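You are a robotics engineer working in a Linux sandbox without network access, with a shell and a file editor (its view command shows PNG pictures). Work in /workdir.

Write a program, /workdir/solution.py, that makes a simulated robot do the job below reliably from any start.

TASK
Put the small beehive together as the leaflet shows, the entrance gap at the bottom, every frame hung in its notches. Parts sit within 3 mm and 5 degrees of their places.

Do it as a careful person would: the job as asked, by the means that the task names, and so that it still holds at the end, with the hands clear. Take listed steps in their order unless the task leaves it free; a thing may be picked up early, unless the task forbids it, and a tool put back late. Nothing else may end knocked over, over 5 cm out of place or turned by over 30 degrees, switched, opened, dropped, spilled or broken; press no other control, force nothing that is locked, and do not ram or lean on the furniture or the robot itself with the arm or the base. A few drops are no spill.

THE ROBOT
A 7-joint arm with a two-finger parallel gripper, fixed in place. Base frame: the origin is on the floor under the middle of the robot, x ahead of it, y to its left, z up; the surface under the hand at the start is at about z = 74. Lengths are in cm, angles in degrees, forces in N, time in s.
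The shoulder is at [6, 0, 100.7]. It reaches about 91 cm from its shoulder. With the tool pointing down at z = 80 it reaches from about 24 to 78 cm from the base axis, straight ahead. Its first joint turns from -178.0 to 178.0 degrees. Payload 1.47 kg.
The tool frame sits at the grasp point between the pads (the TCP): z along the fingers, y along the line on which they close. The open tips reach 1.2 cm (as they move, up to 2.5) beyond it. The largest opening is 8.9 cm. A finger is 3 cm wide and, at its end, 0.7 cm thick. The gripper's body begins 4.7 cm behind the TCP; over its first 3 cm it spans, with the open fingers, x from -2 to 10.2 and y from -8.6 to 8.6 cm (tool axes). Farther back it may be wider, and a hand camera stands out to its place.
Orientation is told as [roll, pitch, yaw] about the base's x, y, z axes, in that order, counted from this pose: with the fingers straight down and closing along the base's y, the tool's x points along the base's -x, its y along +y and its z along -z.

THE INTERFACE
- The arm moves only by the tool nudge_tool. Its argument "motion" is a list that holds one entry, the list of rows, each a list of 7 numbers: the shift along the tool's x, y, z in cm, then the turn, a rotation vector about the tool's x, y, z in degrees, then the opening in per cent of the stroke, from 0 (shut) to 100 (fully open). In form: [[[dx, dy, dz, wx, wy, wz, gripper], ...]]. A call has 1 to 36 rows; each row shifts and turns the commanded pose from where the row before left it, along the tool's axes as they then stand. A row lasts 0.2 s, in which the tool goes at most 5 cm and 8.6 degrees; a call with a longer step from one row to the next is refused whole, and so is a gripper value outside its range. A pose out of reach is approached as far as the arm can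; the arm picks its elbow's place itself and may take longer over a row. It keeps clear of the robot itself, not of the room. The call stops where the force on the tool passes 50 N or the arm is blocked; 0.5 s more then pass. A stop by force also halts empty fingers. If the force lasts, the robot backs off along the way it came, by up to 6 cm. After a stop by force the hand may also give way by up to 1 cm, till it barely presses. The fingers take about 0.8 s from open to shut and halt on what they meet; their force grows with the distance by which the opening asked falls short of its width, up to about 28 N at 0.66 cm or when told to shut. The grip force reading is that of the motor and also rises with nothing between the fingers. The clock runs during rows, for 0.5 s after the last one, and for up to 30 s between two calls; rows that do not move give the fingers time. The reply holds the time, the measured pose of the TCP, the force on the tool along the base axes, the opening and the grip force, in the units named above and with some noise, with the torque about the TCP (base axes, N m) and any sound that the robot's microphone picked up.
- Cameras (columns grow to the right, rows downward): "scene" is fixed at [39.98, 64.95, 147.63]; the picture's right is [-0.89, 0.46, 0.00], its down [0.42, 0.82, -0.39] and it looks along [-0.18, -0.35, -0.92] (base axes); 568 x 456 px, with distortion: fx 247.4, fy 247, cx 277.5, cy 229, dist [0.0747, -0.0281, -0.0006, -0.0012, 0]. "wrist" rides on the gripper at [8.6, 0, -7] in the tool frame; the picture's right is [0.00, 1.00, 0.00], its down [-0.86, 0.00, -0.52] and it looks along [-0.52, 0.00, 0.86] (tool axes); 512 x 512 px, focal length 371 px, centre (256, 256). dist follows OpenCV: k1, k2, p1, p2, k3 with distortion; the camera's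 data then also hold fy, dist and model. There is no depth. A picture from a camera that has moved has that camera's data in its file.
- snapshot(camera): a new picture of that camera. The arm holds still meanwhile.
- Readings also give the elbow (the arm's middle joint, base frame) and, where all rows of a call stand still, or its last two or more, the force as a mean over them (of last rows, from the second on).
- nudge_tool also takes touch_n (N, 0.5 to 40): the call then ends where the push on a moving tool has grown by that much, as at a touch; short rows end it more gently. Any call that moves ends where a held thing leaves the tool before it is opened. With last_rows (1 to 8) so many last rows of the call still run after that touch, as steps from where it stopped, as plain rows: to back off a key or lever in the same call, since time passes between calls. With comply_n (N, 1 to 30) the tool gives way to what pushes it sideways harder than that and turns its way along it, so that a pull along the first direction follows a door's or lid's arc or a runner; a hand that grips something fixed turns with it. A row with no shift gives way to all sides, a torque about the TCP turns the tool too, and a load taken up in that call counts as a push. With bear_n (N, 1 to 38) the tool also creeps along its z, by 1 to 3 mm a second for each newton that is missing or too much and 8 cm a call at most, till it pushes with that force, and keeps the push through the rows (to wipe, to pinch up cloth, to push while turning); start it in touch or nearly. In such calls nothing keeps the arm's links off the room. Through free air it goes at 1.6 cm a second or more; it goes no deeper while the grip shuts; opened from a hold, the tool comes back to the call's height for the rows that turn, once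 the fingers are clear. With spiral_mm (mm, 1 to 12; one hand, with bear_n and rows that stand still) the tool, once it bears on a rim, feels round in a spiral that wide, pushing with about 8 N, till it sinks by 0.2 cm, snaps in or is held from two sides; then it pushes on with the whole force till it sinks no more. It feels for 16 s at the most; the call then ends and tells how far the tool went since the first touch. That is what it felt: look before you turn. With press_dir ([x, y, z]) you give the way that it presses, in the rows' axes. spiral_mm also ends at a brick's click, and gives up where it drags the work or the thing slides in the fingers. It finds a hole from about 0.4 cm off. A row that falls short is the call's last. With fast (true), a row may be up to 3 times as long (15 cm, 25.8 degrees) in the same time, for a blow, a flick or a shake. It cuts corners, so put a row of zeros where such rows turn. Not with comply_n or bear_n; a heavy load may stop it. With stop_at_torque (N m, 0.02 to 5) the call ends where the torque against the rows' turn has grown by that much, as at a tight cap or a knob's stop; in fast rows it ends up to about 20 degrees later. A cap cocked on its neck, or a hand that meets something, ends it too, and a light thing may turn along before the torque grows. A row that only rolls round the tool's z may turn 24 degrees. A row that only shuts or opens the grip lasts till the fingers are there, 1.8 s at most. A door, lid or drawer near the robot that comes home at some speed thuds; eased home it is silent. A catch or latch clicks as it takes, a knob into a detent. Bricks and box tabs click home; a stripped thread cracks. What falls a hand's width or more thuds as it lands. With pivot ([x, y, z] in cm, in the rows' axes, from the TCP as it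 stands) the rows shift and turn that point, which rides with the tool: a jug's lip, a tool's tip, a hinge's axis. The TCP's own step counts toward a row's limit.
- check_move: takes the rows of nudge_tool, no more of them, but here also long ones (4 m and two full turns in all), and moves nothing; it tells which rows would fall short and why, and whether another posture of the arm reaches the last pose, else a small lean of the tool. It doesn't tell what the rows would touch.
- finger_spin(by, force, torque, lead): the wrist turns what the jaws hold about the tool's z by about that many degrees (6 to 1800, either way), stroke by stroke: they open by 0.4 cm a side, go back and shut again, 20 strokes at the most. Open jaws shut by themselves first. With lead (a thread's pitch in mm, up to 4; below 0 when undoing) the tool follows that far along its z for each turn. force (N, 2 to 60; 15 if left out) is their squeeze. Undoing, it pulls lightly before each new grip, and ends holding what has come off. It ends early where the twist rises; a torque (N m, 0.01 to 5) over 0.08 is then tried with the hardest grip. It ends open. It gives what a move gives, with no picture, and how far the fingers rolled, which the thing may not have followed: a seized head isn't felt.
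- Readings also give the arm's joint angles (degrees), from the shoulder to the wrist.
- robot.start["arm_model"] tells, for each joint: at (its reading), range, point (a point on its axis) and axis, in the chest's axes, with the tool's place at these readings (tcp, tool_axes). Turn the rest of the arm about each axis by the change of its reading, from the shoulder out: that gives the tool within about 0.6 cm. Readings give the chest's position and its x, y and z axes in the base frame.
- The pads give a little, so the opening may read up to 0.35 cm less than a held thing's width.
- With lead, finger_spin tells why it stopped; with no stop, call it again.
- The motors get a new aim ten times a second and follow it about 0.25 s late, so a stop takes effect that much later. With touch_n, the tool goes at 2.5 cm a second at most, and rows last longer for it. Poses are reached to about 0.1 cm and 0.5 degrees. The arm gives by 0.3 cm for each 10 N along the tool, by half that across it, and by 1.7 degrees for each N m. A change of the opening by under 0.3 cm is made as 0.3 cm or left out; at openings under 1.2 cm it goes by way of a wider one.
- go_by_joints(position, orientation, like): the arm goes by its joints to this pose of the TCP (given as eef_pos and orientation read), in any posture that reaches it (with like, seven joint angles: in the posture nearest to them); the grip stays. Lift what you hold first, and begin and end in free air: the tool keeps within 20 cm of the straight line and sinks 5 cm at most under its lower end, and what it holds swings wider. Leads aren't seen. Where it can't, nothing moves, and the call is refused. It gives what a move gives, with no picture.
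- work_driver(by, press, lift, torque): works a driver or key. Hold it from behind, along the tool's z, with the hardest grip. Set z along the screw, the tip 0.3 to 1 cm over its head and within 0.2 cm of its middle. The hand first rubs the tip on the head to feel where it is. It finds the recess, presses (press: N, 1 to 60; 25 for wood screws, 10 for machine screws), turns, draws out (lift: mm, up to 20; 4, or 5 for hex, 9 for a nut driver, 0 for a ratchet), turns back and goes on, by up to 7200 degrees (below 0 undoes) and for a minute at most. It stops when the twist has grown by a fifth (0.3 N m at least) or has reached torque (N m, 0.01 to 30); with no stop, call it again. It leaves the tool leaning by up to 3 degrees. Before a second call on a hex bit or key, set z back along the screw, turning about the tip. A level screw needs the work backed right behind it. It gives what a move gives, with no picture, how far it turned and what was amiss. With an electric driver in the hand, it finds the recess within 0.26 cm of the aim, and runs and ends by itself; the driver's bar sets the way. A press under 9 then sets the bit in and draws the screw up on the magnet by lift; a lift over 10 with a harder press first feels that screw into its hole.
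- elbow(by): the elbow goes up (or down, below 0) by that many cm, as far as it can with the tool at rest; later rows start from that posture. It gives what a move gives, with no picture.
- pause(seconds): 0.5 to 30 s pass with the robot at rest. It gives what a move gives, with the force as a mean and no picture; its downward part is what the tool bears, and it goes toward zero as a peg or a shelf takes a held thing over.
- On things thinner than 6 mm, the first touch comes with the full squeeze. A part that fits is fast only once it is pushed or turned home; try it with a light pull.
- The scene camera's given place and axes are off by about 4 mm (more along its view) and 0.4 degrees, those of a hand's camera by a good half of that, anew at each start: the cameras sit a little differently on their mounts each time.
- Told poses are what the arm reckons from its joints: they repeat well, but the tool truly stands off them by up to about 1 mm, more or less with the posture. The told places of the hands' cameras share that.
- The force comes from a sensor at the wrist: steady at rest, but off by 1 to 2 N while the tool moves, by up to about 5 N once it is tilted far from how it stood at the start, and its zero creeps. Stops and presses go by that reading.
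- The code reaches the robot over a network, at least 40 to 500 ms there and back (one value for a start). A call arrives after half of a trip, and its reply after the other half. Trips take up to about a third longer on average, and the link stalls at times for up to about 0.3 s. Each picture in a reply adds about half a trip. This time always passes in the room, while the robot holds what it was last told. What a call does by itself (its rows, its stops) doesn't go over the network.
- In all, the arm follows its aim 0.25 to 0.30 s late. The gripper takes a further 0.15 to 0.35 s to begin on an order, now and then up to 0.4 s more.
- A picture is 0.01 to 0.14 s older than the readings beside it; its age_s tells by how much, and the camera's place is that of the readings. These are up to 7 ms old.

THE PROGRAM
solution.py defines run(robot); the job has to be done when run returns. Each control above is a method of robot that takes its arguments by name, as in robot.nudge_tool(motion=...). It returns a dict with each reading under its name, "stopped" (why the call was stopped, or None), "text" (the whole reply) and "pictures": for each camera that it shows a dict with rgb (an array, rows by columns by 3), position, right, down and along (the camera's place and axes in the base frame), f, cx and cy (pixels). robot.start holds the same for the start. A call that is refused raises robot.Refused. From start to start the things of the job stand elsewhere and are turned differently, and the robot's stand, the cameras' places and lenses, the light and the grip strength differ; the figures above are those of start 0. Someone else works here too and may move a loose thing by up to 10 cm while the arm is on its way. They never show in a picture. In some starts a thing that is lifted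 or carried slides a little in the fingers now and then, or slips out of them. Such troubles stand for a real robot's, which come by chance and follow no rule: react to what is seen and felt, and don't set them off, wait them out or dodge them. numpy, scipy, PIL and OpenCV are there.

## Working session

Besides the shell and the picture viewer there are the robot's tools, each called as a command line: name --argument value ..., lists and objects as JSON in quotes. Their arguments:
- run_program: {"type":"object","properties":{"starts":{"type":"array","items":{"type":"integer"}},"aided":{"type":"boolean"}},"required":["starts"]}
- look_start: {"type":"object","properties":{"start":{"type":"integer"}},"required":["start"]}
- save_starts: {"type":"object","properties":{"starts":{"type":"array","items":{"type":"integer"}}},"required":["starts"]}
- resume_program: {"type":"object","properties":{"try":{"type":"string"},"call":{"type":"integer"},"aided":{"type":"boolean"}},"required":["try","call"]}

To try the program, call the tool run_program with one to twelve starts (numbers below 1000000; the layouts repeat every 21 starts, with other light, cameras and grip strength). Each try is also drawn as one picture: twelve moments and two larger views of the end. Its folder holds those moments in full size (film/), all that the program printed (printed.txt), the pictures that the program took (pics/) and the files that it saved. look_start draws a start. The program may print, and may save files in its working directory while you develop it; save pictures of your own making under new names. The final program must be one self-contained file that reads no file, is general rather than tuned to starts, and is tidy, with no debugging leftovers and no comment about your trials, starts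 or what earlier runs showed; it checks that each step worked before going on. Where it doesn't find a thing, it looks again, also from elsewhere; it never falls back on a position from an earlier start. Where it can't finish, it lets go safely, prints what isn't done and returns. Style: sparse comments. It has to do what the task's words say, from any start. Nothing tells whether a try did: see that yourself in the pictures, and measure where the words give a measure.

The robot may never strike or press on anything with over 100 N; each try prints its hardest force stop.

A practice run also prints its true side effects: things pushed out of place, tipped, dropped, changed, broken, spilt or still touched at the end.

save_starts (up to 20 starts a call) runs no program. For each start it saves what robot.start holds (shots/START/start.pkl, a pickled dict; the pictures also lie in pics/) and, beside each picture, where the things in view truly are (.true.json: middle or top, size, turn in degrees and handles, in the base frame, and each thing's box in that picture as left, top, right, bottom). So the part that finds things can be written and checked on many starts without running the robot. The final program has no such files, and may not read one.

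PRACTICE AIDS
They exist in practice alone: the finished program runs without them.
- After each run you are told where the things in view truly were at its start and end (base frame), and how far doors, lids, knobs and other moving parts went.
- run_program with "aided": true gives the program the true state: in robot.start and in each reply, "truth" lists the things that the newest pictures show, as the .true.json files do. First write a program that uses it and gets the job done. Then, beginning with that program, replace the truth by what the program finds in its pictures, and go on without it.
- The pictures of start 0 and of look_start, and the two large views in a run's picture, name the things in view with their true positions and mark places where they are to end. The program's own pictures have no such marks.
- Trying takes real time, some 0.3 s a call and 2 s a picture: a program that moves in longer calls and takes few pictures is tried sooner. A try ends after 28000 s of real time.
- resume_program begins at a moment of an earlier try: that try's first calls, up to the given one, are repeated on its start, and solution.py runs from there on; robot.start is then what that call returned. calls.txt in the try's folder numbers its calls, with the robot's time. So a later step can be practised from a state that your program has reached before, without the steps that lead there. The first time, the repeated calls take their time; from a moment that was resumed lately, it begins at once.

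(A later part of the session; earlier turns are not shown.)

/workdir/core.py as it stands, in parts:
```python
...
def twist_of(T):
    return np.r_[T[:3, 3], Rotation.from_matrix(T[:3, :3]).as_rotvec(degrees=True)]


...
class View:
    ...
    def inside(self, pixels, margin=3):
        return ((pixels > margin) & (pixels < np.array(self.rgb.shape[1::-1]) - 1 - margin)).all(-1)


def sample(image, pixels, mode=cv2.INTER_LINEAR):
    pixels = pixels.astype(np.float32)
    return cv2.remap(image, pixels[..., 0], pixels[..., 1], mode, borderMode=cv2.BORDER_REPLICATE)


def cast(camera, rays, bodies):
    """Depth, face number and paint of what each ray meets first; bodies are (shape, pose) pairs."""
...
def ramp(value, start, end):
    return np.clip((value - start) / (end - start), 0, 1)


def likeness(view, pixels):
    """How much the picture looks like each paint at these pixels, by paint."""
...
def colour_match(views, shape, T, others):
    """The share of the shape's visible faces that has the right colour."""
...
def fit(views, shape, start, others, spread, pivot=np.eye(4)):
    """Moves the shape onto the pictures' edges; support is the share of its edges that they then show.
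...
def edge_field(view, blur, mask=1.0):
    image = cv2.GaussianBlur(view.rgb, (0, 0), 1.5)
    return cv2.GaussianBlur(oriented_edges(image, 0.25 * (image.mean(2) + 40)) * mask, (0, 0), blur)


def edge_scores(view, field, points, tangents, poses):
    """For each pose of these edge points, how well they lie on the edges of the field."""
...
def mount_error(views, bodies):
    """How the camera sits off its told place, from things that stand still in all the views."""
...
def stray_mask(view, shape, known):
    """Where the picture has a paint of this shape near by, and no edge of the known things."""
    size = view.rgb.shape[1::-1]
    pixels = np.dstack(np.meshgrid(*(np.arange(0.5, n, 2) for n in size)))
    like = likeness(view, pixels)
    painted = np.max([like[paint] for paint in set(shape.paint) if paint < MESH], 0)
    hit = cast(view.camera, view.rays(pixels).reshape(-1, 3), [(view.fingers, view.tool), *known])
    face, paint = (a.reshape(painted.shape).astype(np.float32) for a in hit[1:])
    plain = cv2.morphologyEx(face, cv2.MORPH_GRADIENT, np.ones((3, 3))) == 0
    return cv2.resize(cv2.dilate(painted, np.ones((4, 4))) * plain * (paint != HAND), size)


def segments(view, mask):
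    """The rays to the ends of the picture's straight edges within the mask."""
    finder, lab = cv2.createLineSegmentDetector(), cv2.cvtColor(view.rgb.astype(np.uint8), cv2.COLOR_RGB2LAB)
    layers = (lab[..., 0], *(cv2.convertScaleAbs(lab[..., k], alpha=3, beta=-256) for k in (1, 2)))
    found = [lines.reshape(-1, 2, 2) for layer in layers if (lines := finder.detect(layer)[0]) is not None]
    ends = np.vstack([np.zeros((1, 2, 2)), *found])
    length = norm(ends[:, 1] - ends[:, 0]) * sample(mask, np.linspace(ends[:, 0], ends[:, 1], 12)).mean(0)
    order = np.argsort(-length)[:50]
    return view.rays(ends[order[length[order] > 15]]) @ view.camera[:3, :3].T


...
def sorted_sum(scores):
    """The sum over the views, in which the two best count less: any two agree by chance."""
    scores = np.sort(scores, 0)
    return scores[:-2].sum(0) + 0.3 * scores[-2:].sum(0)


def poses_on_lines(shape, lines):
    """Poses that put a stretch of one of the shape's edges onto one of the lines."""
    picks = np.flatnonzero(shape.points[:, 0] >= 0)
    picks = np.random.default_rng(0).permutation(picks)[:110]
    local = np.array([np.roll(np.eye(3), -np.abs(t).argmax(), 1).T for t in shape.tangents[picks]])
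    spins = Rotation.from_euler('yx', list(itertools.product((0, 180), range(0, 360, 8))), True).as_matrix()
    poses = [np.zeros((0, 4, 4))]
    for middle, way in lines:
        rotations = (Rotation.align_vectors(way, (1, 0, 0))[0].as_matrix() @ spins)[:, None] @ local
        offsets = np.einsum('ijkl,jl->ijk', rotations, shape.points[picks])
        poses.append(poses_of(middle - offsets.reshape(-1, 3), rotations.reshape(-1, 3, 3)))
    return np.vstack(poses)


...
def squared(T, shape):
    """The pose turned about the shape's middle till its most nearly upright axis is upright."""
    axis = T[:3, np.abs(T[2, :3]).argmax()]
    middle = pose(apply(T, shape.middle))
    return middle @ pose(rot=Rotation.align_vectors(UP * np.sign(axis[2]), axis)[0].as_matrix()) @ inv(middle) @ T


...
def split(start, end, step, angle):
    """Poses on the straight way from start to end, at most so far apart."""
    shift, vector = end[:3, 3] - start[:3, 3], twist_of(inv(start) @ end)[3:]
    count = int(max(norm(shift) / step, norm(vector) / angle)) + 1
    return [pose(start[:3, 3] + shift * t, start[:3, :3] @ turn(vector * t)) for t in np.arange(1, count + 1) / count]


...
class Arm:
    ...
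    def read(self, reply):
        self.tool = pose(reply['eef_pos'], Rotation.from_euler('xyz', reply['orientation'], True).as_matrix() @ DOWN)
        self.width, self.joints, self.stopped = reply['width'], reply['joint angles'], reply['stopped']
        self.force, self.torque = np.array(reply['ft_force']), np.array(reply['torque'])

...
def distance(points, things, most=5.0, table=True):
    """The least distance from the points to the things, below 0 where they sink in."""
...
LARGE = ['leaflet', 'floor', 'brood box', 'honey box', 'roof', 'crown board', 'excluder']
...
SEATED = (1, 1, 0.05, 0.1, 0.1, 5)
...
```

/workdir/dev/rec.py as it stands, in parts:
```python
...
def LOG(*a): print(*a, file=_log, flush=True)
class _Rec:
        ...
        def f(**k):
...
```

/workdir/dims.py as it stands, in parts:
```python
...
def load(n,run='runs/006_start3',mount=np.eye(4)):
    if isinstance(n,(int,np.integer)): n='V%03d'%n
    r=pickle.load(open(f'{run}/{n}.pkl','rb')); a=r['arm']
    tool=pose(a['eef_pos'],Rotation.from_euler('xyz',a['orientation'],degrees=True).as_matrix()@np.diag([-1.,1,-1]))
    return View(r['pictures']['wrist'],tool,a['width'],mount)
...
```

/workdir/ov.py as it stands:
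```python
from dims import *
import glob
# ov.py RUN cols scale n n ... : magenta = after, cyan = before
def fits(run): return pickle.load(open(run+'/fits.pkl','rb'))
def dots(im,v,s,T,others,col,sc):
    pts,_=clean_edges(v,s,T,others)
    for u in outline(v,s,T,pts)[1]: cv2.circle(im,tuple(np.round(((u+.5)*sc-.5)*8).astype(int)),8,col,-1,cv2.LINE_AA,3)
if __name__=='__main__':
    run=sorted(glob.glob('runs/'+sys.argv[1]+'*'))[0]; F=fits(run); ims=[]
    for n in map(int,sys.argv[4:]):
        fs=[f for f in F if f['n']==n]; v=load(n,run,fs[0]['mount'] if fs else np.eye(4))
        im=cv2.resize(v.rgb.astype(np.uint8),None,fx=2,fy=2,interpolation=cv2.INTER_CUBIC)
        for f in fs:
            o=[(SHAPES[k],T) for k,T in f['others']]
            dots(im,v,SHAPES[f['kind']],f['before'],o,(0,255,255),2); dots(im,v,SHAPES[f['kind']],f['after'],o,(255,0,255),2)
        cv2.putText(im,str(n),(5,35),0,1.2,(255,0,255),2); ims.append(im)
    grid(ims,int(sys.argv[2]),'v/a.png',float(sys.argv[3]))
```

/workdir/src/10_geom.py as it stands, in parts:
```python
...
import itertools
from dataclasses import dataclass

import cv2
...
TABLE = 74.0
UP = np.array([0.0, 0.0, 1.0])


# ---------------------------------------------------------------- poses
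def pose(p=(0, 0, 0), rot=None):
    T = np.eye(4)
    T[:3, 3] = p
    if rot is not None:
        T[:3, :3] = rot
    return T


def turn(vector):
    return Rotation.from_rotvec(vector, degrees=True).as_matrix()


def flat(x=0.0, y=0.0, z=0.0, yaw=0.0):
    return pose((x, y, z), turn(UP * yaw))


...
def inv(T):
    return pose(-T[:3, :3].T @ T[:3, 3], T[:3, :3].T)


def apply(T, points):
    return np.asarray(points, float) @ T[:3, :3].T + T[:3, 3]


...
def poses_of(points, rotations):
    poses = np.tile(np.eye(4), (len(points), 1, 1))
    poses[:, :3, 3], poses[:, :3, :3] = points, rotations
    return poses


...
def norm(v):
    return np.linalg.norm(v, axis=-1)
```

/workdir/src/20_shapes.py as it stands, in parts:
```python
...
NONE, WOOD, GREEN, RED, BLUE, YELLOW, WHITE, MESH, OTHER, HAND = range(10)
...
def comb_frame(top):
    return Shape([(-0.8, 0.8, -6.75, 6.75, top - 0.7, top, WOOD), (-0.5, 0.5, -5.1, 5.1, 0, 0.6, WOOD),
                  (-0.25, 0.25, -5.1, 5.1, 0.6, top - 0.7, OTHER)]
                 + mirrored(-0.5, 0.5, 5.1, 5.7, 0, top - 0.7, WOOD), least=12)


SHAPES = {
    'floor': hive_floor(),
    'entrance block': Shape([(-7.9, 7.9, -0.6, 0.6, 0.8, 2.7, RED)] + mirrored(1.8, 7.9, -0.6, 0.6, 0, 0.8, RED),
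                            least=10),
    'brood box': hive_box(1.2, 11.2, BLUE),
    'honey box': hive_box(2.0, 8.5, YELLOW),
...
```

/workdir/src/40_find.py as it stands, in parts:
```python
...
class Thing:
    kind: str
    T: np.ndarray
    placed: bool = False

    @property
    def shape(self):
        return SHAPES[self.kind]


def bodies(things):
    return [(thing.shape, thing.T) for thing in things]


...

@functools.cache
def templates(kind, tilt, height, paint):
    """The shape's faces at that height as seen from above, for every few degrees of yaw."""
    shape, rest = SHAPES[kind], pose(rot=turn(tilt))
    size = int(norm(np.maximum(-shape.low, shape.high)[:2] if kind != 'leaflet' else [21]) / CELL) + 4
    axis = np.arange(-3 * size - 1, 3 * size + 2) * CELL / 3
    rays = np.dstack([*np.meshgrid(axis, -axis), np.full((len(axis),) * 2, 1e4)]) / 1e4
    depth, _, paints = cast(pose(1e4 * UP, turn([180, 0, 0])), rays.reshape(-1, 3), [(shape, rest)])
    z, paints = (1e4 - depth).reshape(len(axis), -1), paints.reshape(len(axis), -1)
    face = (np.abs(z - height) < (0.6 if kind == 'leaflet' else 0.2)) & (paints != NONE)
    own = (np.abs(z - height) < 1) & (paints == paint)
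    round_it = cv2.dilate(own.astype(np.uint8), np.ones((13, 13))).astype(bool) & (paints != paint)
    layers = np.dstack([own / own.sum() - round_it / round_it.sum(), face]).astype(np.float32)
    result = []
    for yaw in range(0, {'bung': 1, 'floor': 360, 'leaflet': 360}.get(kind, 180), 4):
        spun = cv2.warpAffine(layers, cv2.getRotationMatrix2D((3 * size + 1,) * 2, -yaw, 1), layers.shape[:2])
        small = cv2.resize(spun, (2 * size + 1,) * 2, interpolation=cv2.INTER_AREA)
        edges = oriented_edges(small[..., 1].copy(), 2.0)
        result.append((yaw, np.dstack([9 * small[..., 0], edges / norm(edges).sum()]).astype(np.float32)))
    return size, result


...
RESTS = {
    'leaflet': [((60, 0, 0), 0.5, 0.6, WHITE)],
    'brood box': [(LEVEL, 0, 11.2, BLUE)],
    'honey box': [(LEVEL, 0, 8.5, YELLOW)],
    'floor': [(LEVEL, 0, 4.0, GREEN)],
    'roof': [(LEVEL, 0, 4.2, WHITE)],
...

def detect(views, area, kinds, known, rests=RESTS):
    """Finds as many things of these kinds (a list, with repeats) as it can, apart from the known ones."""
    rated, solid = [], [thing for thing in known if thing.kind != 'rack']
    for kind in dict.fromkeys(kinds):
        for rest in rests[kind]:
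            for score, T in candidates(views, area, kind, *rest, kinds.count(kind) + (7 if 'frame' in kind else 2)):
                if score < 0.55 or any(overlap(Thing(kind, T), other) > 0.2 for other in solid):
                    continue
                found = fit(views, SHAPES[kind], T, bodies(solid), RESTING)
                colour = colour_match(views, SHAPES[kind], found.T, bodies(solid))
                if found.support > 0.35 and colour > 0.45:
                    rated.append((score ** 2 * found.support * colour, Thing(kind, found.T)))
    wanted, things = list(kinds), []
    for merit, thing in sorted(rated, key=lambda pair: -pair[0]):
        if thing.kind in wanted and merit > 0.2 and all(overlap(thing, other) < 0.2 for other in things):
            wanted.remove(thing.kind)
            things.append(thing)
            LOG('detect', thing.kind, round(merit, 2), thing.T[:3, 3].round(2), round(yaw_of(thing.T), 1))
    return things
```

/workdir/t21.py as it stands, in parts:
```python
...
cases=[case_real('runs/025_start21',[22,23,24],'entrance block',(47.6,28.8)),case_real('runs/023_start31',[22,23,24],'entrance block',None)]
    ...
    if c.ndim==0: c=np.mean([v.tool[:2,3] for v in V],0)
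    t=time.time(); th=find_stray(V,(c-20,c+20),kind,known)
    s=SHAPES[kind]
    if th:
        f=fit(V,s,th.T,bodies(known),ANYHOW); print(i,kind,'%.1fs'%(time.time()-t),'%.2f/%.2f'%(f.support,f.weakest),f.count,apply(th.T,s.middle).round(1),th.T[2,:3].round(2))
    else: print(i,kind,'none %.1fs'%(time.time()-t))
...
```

View /workdir/v/a.png

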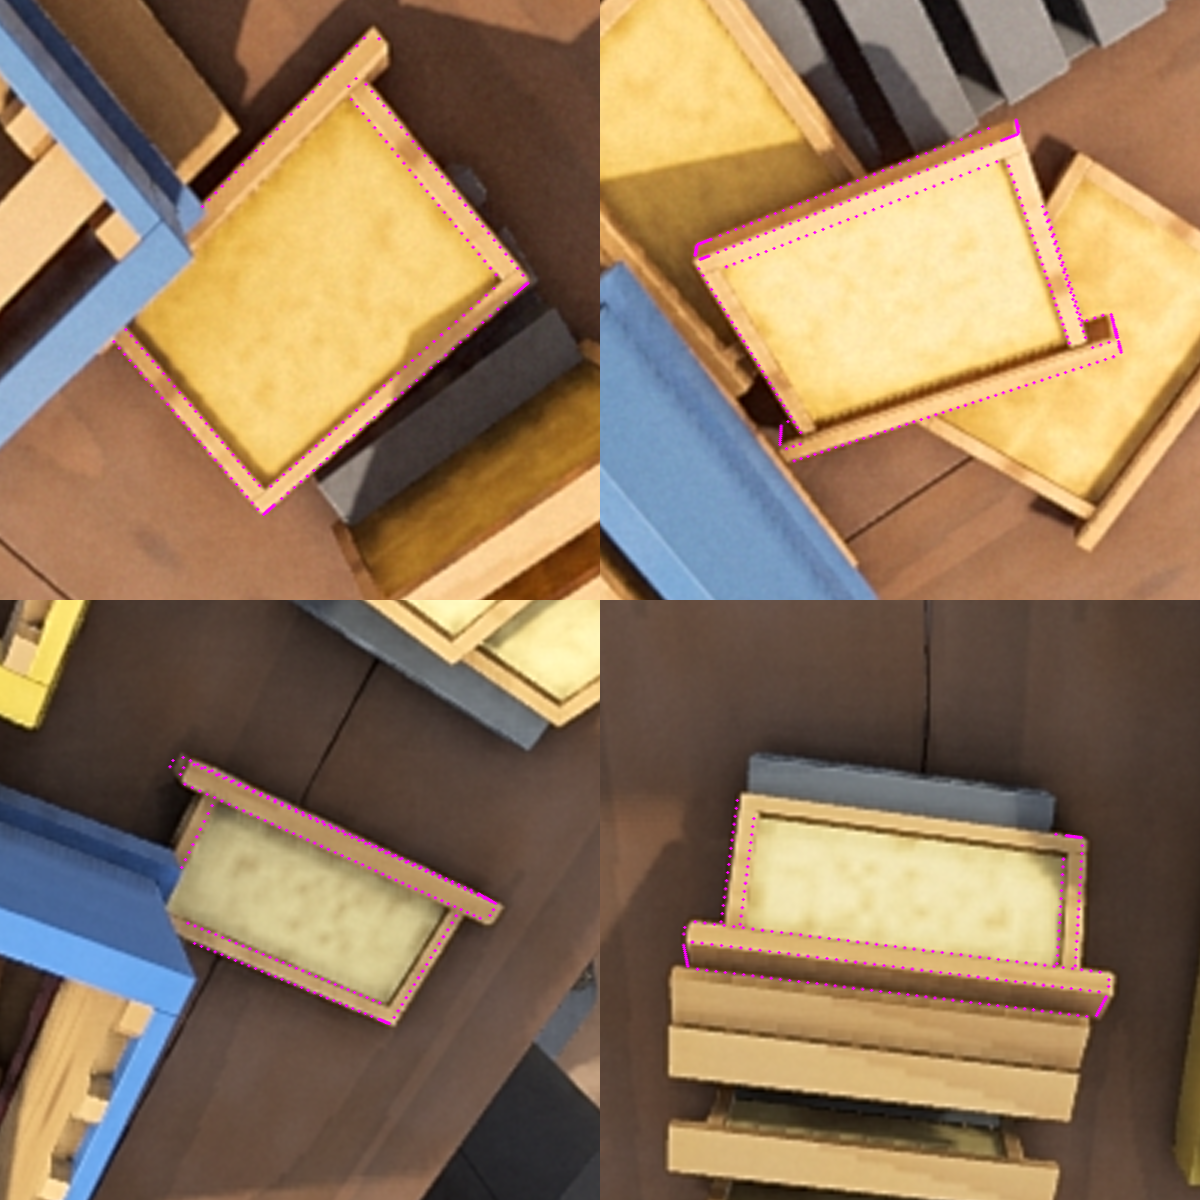

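```bash
cd /workdir; grep -h -A40 DROPPED runs/025_start27/log.txt runs/025_start33/log.txt runs/025_start32/log.txt | grep -E "DROPPED|detect"; grep -h "detect \(brood\|bung\)" runs/025_start27/log.txt runs/025_start33/log.txt
sed -i 's/(-0.25, 0.25, -5.1, 5.1, 0.6, top - 0.7, OTHER)/(-0.3, 0.3, -5.1, 5.1, 0.6, top - 0.7, OTHER)/' src/20_shapes.py
cat > src/45_stray.py <<'E'
# ---------------------------------------------------------------- finding a thing that lies anyhow

def stray_mask(view, shape, known):
    """Where the picture has a paint of this shape near by, and no edge of the known things."""
    size = view.rgb.shape[1::-1]
    pixels = np.dstack(np.meshgrid(*(np.arange(0.5, n, 2) for n in size)))
    like = likeness(view, pixels)
    painted = np.max([like[paint] for paint in set(shape.paint) if paint < MESH], 0)
    hit = cast(view.camera, view.rays(pixels).reshape(-1, 3), [(view.fingers, view.tool), *known])
    face, paint = (a.reshape(painted.shape).astype(np.float32) for a in hit[1:])
    plain = cv2.morphologyEx(face, cv2.MORPH_GRADIENT, np.ones((3, 3))) == 0
    return cv2.resize(cv2.dilate(painted, np.ones((4, 4))) * plain * (paint != HAND), size)[..., None]


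def pooled(scores):
    """The sum over the views, in which the two best count less: any two agree by chance."""
    scores = np.sort(scores, 0)
    return scores[:-2].sum(0) + 0.3 * scores[-2:].sum(0)


def stray_scores(views, masks, blur, points, tangents, poses):
    return pooled([edge_scores(view, edge_field(view, blur, mask), points, tangents, poses)
                   for view, mask in zip(views, masks)])


def segments(view, mask):
    """The rays to the ends of the picture's straight edges within the mask."""
    finder, lab = cv2.createLineSegmentDetector(), cv2.cvtColor(view.rgb.astype(np.uint8), cv2.COLOR_RGB2LAB)
    layers = (lab[..., 0], *(cv2.convertScaleAbs(lab[..., k], alpha=3, beta=-256) for k in (1, 2)))
    found = [lines.reshape(-1, 2, 2) for layer in layers if (lines := finder.detect(layer)[0]) is not None]
    ends = np.vstack([np.zeros((1, 2, 2)), *found])
    length = norm(ends[:, 1] - ends[:, 0]) * sample(mask, np.linspace(ends[:, 0], ends[:, 1], 12)).mean(0)
    order = np.argsort(-length)[:50]
    return view.rays(ends[order[length[order] > 15]]) @ view.camera[:3, :3].T


def stray_lines(views, masks, area):
    """The middles and directions of the most telling straight edges in space."""
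    seen = [(view.camera[:3, 3], segments(view, mask)) for view, mask in zip(views, masks)]
    ends = [np.zeros((0, 2, 3))]
    for (eye, rays), (other_eye, other_rays) in itertools.combinations(seen, 2):
        normals = np.cross(other_rays[:, 0], other_rays[:, 1])
        depth = normals @ (other_eye - eye) / (rays @ normals.T + 1e-12)
        ends.append((eye + depth[..., None] * rays[:, :, None]).transpose(0, 2, 1, 3).reshape(-1, 2, 3))
    ends = np.vstack(ends)
    middle, along = ends.mean(1), ends[:, 1] - ends[:, 0]
    keep = ((ends > np.r_[area[0], TABLE + 0.2]) & (ends < np.r_[area[1], TABLE + 36])).all((1, 2))
    keep &= (norm(along) > 2) & (norm(along) < 21)
    middle, along, lines = middle[keep], along[keep], []
    if keep.any():
        points, stretched = np.linspace(-UP / 2, UP / 2, 12), poses_of(middle, along[..., None] * UP)
        scores = stray_scores(views, masks, 1, points, 0 * points + UP, stretched)
        for k in np.argsort(-scores * np.sqrt(norm(along)))[:400]:
            way = along[k] / norm(along[k])
            if all(norm(np.cross(middle[k] - p, d)) > 0.4 or abs(way @ d) < 0.98 for p, d in lines):
                lines.append((middle[k], way))
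    return lines[:14]


def poses_on_lines(shape, lines):
    """Poses that put a stretch of one of the shape's edges onto one of the lines."""
    picks = np.random.default_rng(0).permutation(np.flatnonzero(shape.points[:, 0] >= 0))[:110]
    local = np.array([np.roll(np.eye(3), -np.abs(t).argmax(), 1).T for t in shape.tangents[picks]])
    spins = Rotation.from_euler('yx', list(itertools.product((0, 180), range(0, 360, 8))), True).as_matrix()
    poses = [np.zeros((0, 4, 4))]
    for middle, way in lines:
        rotations = (turn_onto((1, 0, 0), way) @ spins)[:, None] @ local
        offsets = np.einsum('ijkl,jl->ijk', rotations, shape.points[picks])
        poses.append(poses_of(middle - offsets.reshape(-1, 3), rotations.reshape(-1, 3, 3)))
    return np.vstack(poses)


def poses_on_tops(shape, views, masks, area, known):
    """Poses of a small round thing on the table or on the known things, where the views show something."""
    places = np.dstack(np.meshgrid(*(np.arange(low, high, 0.5) for low, high in zip(*area)))).reshape(-1, 2)
    places = np.column_stack([places, np.maximum(from_above(places, known)[0], TABLE)])
    scores = []
    for view, mask in zip(views, masks):
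        pixels = view.pixels(apply(inv(view.camera), places + 1.2 * UP))
        busy = cv2.GaussianBlur(norm(edge_field(view, 1, mask)), (0, 0), 10)
        scores.append(busy[tuple(np.clip(pixels, 0, 2 * view.centre).astype(int).T[::-1])] * view.inside(pixels))
    places = places[np.argsort(-pooled(scores))[:2500]]
    rests = [resting(shape, UP), resting(shape, -UP)]
    rests += [flat(yaw=yaw) @ resting(shape, (0, 1, 0)) for yaw in range(0, 360, 20)]
    return np.vstack([poses_of(places, np.eye(3)) @ rest for rest in rests])


def resting(shape, up):
    """The shape's pose when it rests over the origin with that direction of its own pointing up."""
    rot = turn_onto(up, UP)
    return pose(-np.r_[(rot @ shape.middle)[:2], (shape.points @ rot[2]).min()], rot)


def distinct(poses, shape, gap, most):
    corners = poses[:, :3, :3] @ shape.corners.T + poses[:, :3, 3:]
    kept, left = [], np.arange(len(poses))
    while len(left) and len(kept) < most:
        kept.append(left[0])
        left = left[np.abs(corners[left] - corners[left[0]]).max((1, 2)) > gap]
    return poses[kept]


def squared(T, shape):
    """The pose turned about the shape's middle till its most nearly upright axis is upright."""
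    axis, middle = T[:3, np.abs(T[2, :3]).argmax()], pose(apply(T, shape.middle))
    return middle @ pose(rot=turn_onto(axis * np.sign(axis[2]), UP)) @ inv(middle) @ T


def polish(views, kind, starts, known):
    """The pose near one of the starts that the views bear out best, or None."""
    shape, others, solid = SHAPES[kind], bodies(known), [thing for thing in known if thing.kind != 'rack']
    centre, rolls = pose(shape.middle), 12 * np.eye(3)[(shape.high - shape.low).argmax()]
    hops = [pose(rot=turn(by)) for by in ((180, 0, 0), (0, 180, 0), rolls, -rolls)]
    hops += [pose(shift) for shift in (*(0.35 * np.eye(3)), *(-0.35 * np.eye(3)))]

    def rate(start, level=False):
        start = squared(start, shape) if level else start
        spread = (1, 1, 1, 0.01, 0.01, 8) if level else (1, 1, 1, 8, 8, 8)
        found = fit(views, shape, start, others, spread, centre @ pose(rot=start[:3, :3].T))
        colour = colour_match(views, shape, found.T, others)
        sunk = distance(apply(found.T, shape.points[::3]), solid)
        merit = found.support ** 2 * found.merit * colour * found.count ** 0.3 * ramp(sunk, -1.2, -0.2)
        LOG('   polish', kind, level, '%.2f %.2f/%.2f n %d col %.2f sunk %.2f' % (merit, found.support, found.weakest, found.count, colour, sunk), apply(found.T, shape.middle).round(1), found.T[2, :3].round(2))
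        return merit * (1.08 if level else 1) * (found.plausible and found.count > 60 and colour > 0.5), found

    rated = [rate(start, level) for start in starts for level in (False, True)]
    for _ in range(2):
        T = max(rated, key=first)[1].T
        rated += [rate(T, True), *(rate(T @ centre @ hop @ inv(centre)) for hop in hops)]
    merit, found = max(rated, key=first)
    LOG('polished', kind, round(merit, 2), '%.2f/%.2f' % (found.support, found.weakest), apply(found.T, shape.middle).round(2), found.T[2, :3].round(3))
    return found.T if merit > 2 else None


def find_stray(views, area, kind, known):
    """The pose of such a thing, however it lies within the area, or None."""
    shape, rng = SHAPES[kind], np.random.default_rng(0)
    masks = [stray_mask(view, shape, bodies(known)) for view in views]
    if kind == 'bung':
        poses = poses_on_tops(shape, views, masks, area, bodies(known))
    else:
        poses = poses_on_lines(shape, stray_lines(views, masks, area))
    poses = poses[(poses[:, 2, :3] @ shape.corners.T).min(1) + poses[:, 2, 3] > TABLE - 1.2]
    if not len(poses):
        return None
    centre, size = pose(shape.middle), norm(shape.high - shape.middle)
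    for blur, count, most in ((4, 50, 300), (3, 100, 100), (2, 150, 40), (1.5, 200, 8)):
        picks = rng.permutation(len(shape.points))[:count]
        scores = stray_scores(views, masks, blur, shape.points[picks], shape.tangents[picks], poses)
        best = distinct(poses[np.argsort(-scores)[:5000]], shape, 0.25 * size ** 0.5, most)
        twists = rng.normal(size=(len(best) * 60, 6)) * 0.04 * blur
        jitter = poses_of(twists[:, :3], turn(np.degrees(twists[:, 3:] / size)))
        poses = np.vstack([best, np.repeat(best, 60, 0) @ centre @ jitter @ inv(centre)])
    return polish(views, kind, best, known)


E
python - <<'E'
p='src/10_geom.py'; s=open(p).read()
s=s.replace('''def flat(x=0.0''','''def turn_onto(a, b):
    return Rotation.align_vectors(b, a)[0].as_matrix()


def flat(x=0.0''')
s=s.replace("from dataclasses import dataclass\n","import operator\nfrom dataclasses import dataclass\n")
s=s.replace("UP = np.array([0.0, 0.0, 1.0])\n","UP = np.array([0.0, 0.0, 1.0])\nfirst = operator.itemgetter(0)\n")
open(p,'w').write(s)
p='src/40_find.py'; s=open(p).read()
s=s.replace('''@functools.cache
def templates''','''def from_above(places, bodies):
    """Height and paint of what lies on top at these places."""
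    rays = np.column_stack([places * [1, -1], np.full(len(places), 1e4)]) / 1e4
    depth, _, paint = cast(pose(1e4 * UP, turn([180, 0, 0])), rays, bodies)
    return 1e4 - depth, paint


@functools.cache
def templates''')
old=s[s.index("    rays = np.dstack([*np.meshgrid(axis, -axis)"):s.index("    face = (np.abs(z - height)")]
s=s.replace(old,"""    places = np.dstack(np.meshgrid(axis, axis)).reshape(-1, 2)
    z, paints = (layer.reshape(len(axis), -1) for layer in from_above(places, [(shape, rest)]))
""")
s=s.replace("    placed: bool = False\n","    placed: object = None\n")
s=s.replace("def detect(views, area, kinds, known, rests=RESTS):","def detect(views, area, kinds, known, rests=RESTS, least=0.35):")
s=s.replace("if found.support > 0.35 and colour > 0.45:","if found.support > least and colour > 0.45:")
s=s.replace("sorted(rated, key=lambda pair: -pair[0])","sorted(rated, key=first, reverse=True)")
open(p,'w').write(s)
s=open('t21.py').read()
s=s.replace("th=find_stray(V,(c-20,c+20),kind,known)","th=find_stray(V,(c-20,c+20),kind,known); th=None if th is None else Thing(kind,th)").replace("ANYHOW","(1,1,1,8,8,8)")
open('t21.py','w').write(s)
E
./build.sh; python t21.py -v | grep -v -E "^   polish|^[0-9]+ .*/"
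```

```text
DROPPED brood box [ 32.5  47.6 114.5]
detect brood box 0.83 [37.69 53.9  74.  ] 128.4
DROPPED bung [ 63.   24.9 104.2]
detect bung 2.08 [61.32 31.2  74.  ] -0.0
DROPPED entrance block [ 44.7 -11.   87.8]
detect entrance block 1.07 [ 39.62 -12.25  74.  ] 73.4
detect brood box 0.87 [34.95 53.09 74.02] 133.3
detect bung 1.76 [17.67 70.11 74.  ] -0.0
detect brood box 0.83 [37.69 53.9  74.  ] 128.4
detect brood box 0.41 [78.83 27.19 74.  ] 40.6
detect bung 1.73 [61.31 41.64 74.  ] -0.0
detect bung 2.08 [61.32 31.2  74.  ] -0.0
polished entrance block 9.46 0.96/0.81 [46.04 24.3  74.6 ] [-0. -1.  0.]
polished entrance block 11.28 0.99/0.98 [ 47.46 -22.76  76.57] [0.004 0.184 0.983]
polished deep frame 7.49 0.98/0.89 [48.35 -5.84 83.25] [-0.  0.  1.]
polished deep frame 9.65 0.95/0.97 [40.16  3.32 76.43] [ 0.942  0.017 -0.336]
polished deep frame 9.62 0.97/1.00 [48.36 -5.85 83.25] [-0.  0.  1.]
polished deep frame 7.86 0.94/0.92 [ 48.28 -11.6   83.88] [-0.023 -0.047  0.999]
polished deep frame 2.41 0.70/0.27 [46.75  5.69 77.49] [-0.915  0.124 -0.384]
polished shallow frame 8.04 0.93/0.93 [ 48.18 -11.41  85.57] [-0.044  0.043  0.998]
polished shallow frame 8.34 0.93/0.94 [ 48.18 -11.27  85.59] [-0.092  0.048  0.995]
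polished deep frame 3.63 0.72/0.72 [52.82 -3.87 83.26] [0. 0. 1.]
polished deep frame 4.04 0.72/0.57 [38.66  2.84 79.43] [-0. -0.  1.]
polished deep frame 1.02 0.55/0.41 [53.32 -1.74 88.74] [-0.162 -0.613  0.773]
11 deep frame none 11.8s
polished deep frame 0.7 0.46/0.51 [ 54.11 -13.1   79.95] [0.756 0.61  0.236]
12 deep frame none 13.7s
polished deep frame 5.73 0.78/0.79 [38.59  2.93 79.27] [ 0.025 -0.002  1.   ]
polished shallow frame 0.0 0.37/0.40 [53.81 -6.93 81.85] [-0.616 -0.726  0.306]
14 shallow frame none 11.9s
polished shallow frame 4.21 0.72/0.72 [ 40.45 -31.61  77.79] [-0.733  0.     0.68 ]
polished shallow frame 4.1 0.67/0.72 [ 44.96 -32.66  76.98] [-1. -0.  0.]
polished shallow frame 4.57 0.72/0.72 [ 39.37 -36.57  77.36] [-0.003 -0.003  1.   ]
polished shallow frame 4.72 0.75/0.76 [ 39.31 -19.84  75.14] [ 0.995 -0.06  -0.077]
```

```bash
cd /workdir; grep mount runs/024_start11/log.txt runs/024_start3/log.txt; cat > t22.py <<'E'
import sys; sys.argv=['x','999']
exec(open('t21.py').read().split('sel=')[0])
for i in (2,6,9,13,15,18):
    run,ns,kind,c,known,mount=cases[i]; V=[load(n,run,mount) for n in ns]
    print(i,twist_of(mount).round(3))
    big=[t for t in known if t.kind in LARGE and t.kind!='leaflet']
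    print('  ',[ '%s %.2f'%(t.kind,f.support) for t in big if (f:=fit(V,t.shape,t.T,bodies([k for k in known if k is not t]),SEATED)).count>50])
    e,P=mount_error(V,bodies(big)); print('   change',twist_of(e).round(3))
    print('  ',[ '%s %.2f'%(t.kind,f.support) for t in big if (f:=fit(V,t.shape,t.T,bodies([k for k in known if k is not t]),SEATED)).count>50])
E
python t22.py
```

```text
runs/024_start11/log.txt:mount [0.003, -0.192, 0.559, -0.0, 0.347, -0.002]
runs/024_start11/log.txt:mount [-0.14, -0.1, 0.606, 0.035, 0.376, -0.087]
runs/024_start3/log.txt:mount [-0.012, 0.113, 0.057, 0.031, 0.163, -0.094]
runs/024_start3/log.txt:mount [-0.011, 0.031, 0.008, 0.053, 0.194, -0.068]
2 [-0.029  0.031  0.008  0.053  0.243 -0.149]
   ['excluder 0.99', 'crown board 0.86', 'roof 1.00', 'floor 0.95', 'honey box 0.88', 'brood box 0.88']
   change [-0.003  0.004 -0.022 -0.026  0.012  0.023]
   ['excluder 0.99', 'crown board 0.88', 'roof 1.00', 'floor 0.91', 'honey box 0.88', 'brood box 0.89']
6 [-0.021  0.031  0.008  0.053  0.209 -0.093]
   ['excluder 0.99', 'floor 0.64', 'honey box 0.89', 'brood box 0.79']
   change [ 0.002  0.009 -0.027 -0.022  0.006  0.004]
   ['excluder 0.98', 'floor 0.65', 'honey box 0.89', 'brood box 0.79']
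9 [-0.01  -0.1    0.606  0.035  0.235  0.147]
   ['excluder 0.94', 'roof 0.97', 'floor 0.72', 'honey box 0.75', 'brood box 0.59']
   change [ 0.003 -0.072 -0.108 -0.21  -0.133 -0.149]
   ['excluder 0.95', 'roof 1.00', 'floor 0.96', 'honey box 0.92', 'brood box 0.95']
13 [-0.008 -0.1    0.606  0.035  0.259  0.106]
   ['excluder 0.69', 'floor 0.65', 'honey box 0.83', 'brood box 0.64']
   change [-0.053  0.11  -0.119  0.064 -0.097 -0.087]
   ['excluder 0.96', 'floor 0.78', 'honey box 0.91', 'brood box 0.77']
15 [-0.015 -0.1    0.606  0.035  0.227  0.16 ]
   ['excluder 0.65', 'crown board 0.71', 'roof 0.74', 'floor 0.90', 'honey box 0.82', 'brood box 0.74']
   change [-0.013 -0.157 -0.057 -0.267 -0.106 -0.108]
   ['excluder 0.56', 'crown board 1.00', 'roof 0.93', 'floor 0.94', 'honey box 0.95', 'brood box 0.81']
18 [-0.009 -0.1    0.606  0.035  0.204  0.198]
   ['excluder 0.62', 'crown board 0.70', 'roof 0.99', 'floor 0.40', 'honey box 0.75', 'brood box 0.63']
   change [ 0.    -0.127 -0.117 -0.268 -0.127 -0.15 ]
   ['excluder 0.59', 'crown board 0.95', 'roof 0.99', 'floor 0.68', 'honey box 0.94', 'brood box 0.80']
```

```bash
cd /workdir && ls && wc -l src/*
```

```text
a.txt
b.txt
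ba.pkl
build.sh
cam.py
col.pkl
core.py
dev
dims.py
full.py
g.py
lay
lg.sh
lib0.py
log.txt
meas.py
mkdev.sh
ov.py
pics
runs
sheet.py
shots
show.py
sl.sh
sm.sh
solution.py
src
src_018
src_021
src_022
src_023
start0
t1.py
t10.py
t11.py
t12.py
t13.py
t14.py
t15.py
t16.py
t17.py
t18.py
t19.py
t2.py
t20.py
t21.py
t22.py
t3.py
t4.py
t5.py
t6.out
t6.py
t7.py
t8.py
t9.py
tr.py
v
   80 src/10_geom.py
  109 src/20_shapes.py
  263 src/30_fit.py
  130 src/40_find.py
  156 src/45_stray.py
  161 src/50_arm.py
  216 src/60_plan.py
  584 src/70_job.py
   12 src/90_run.py
 1711 total
```

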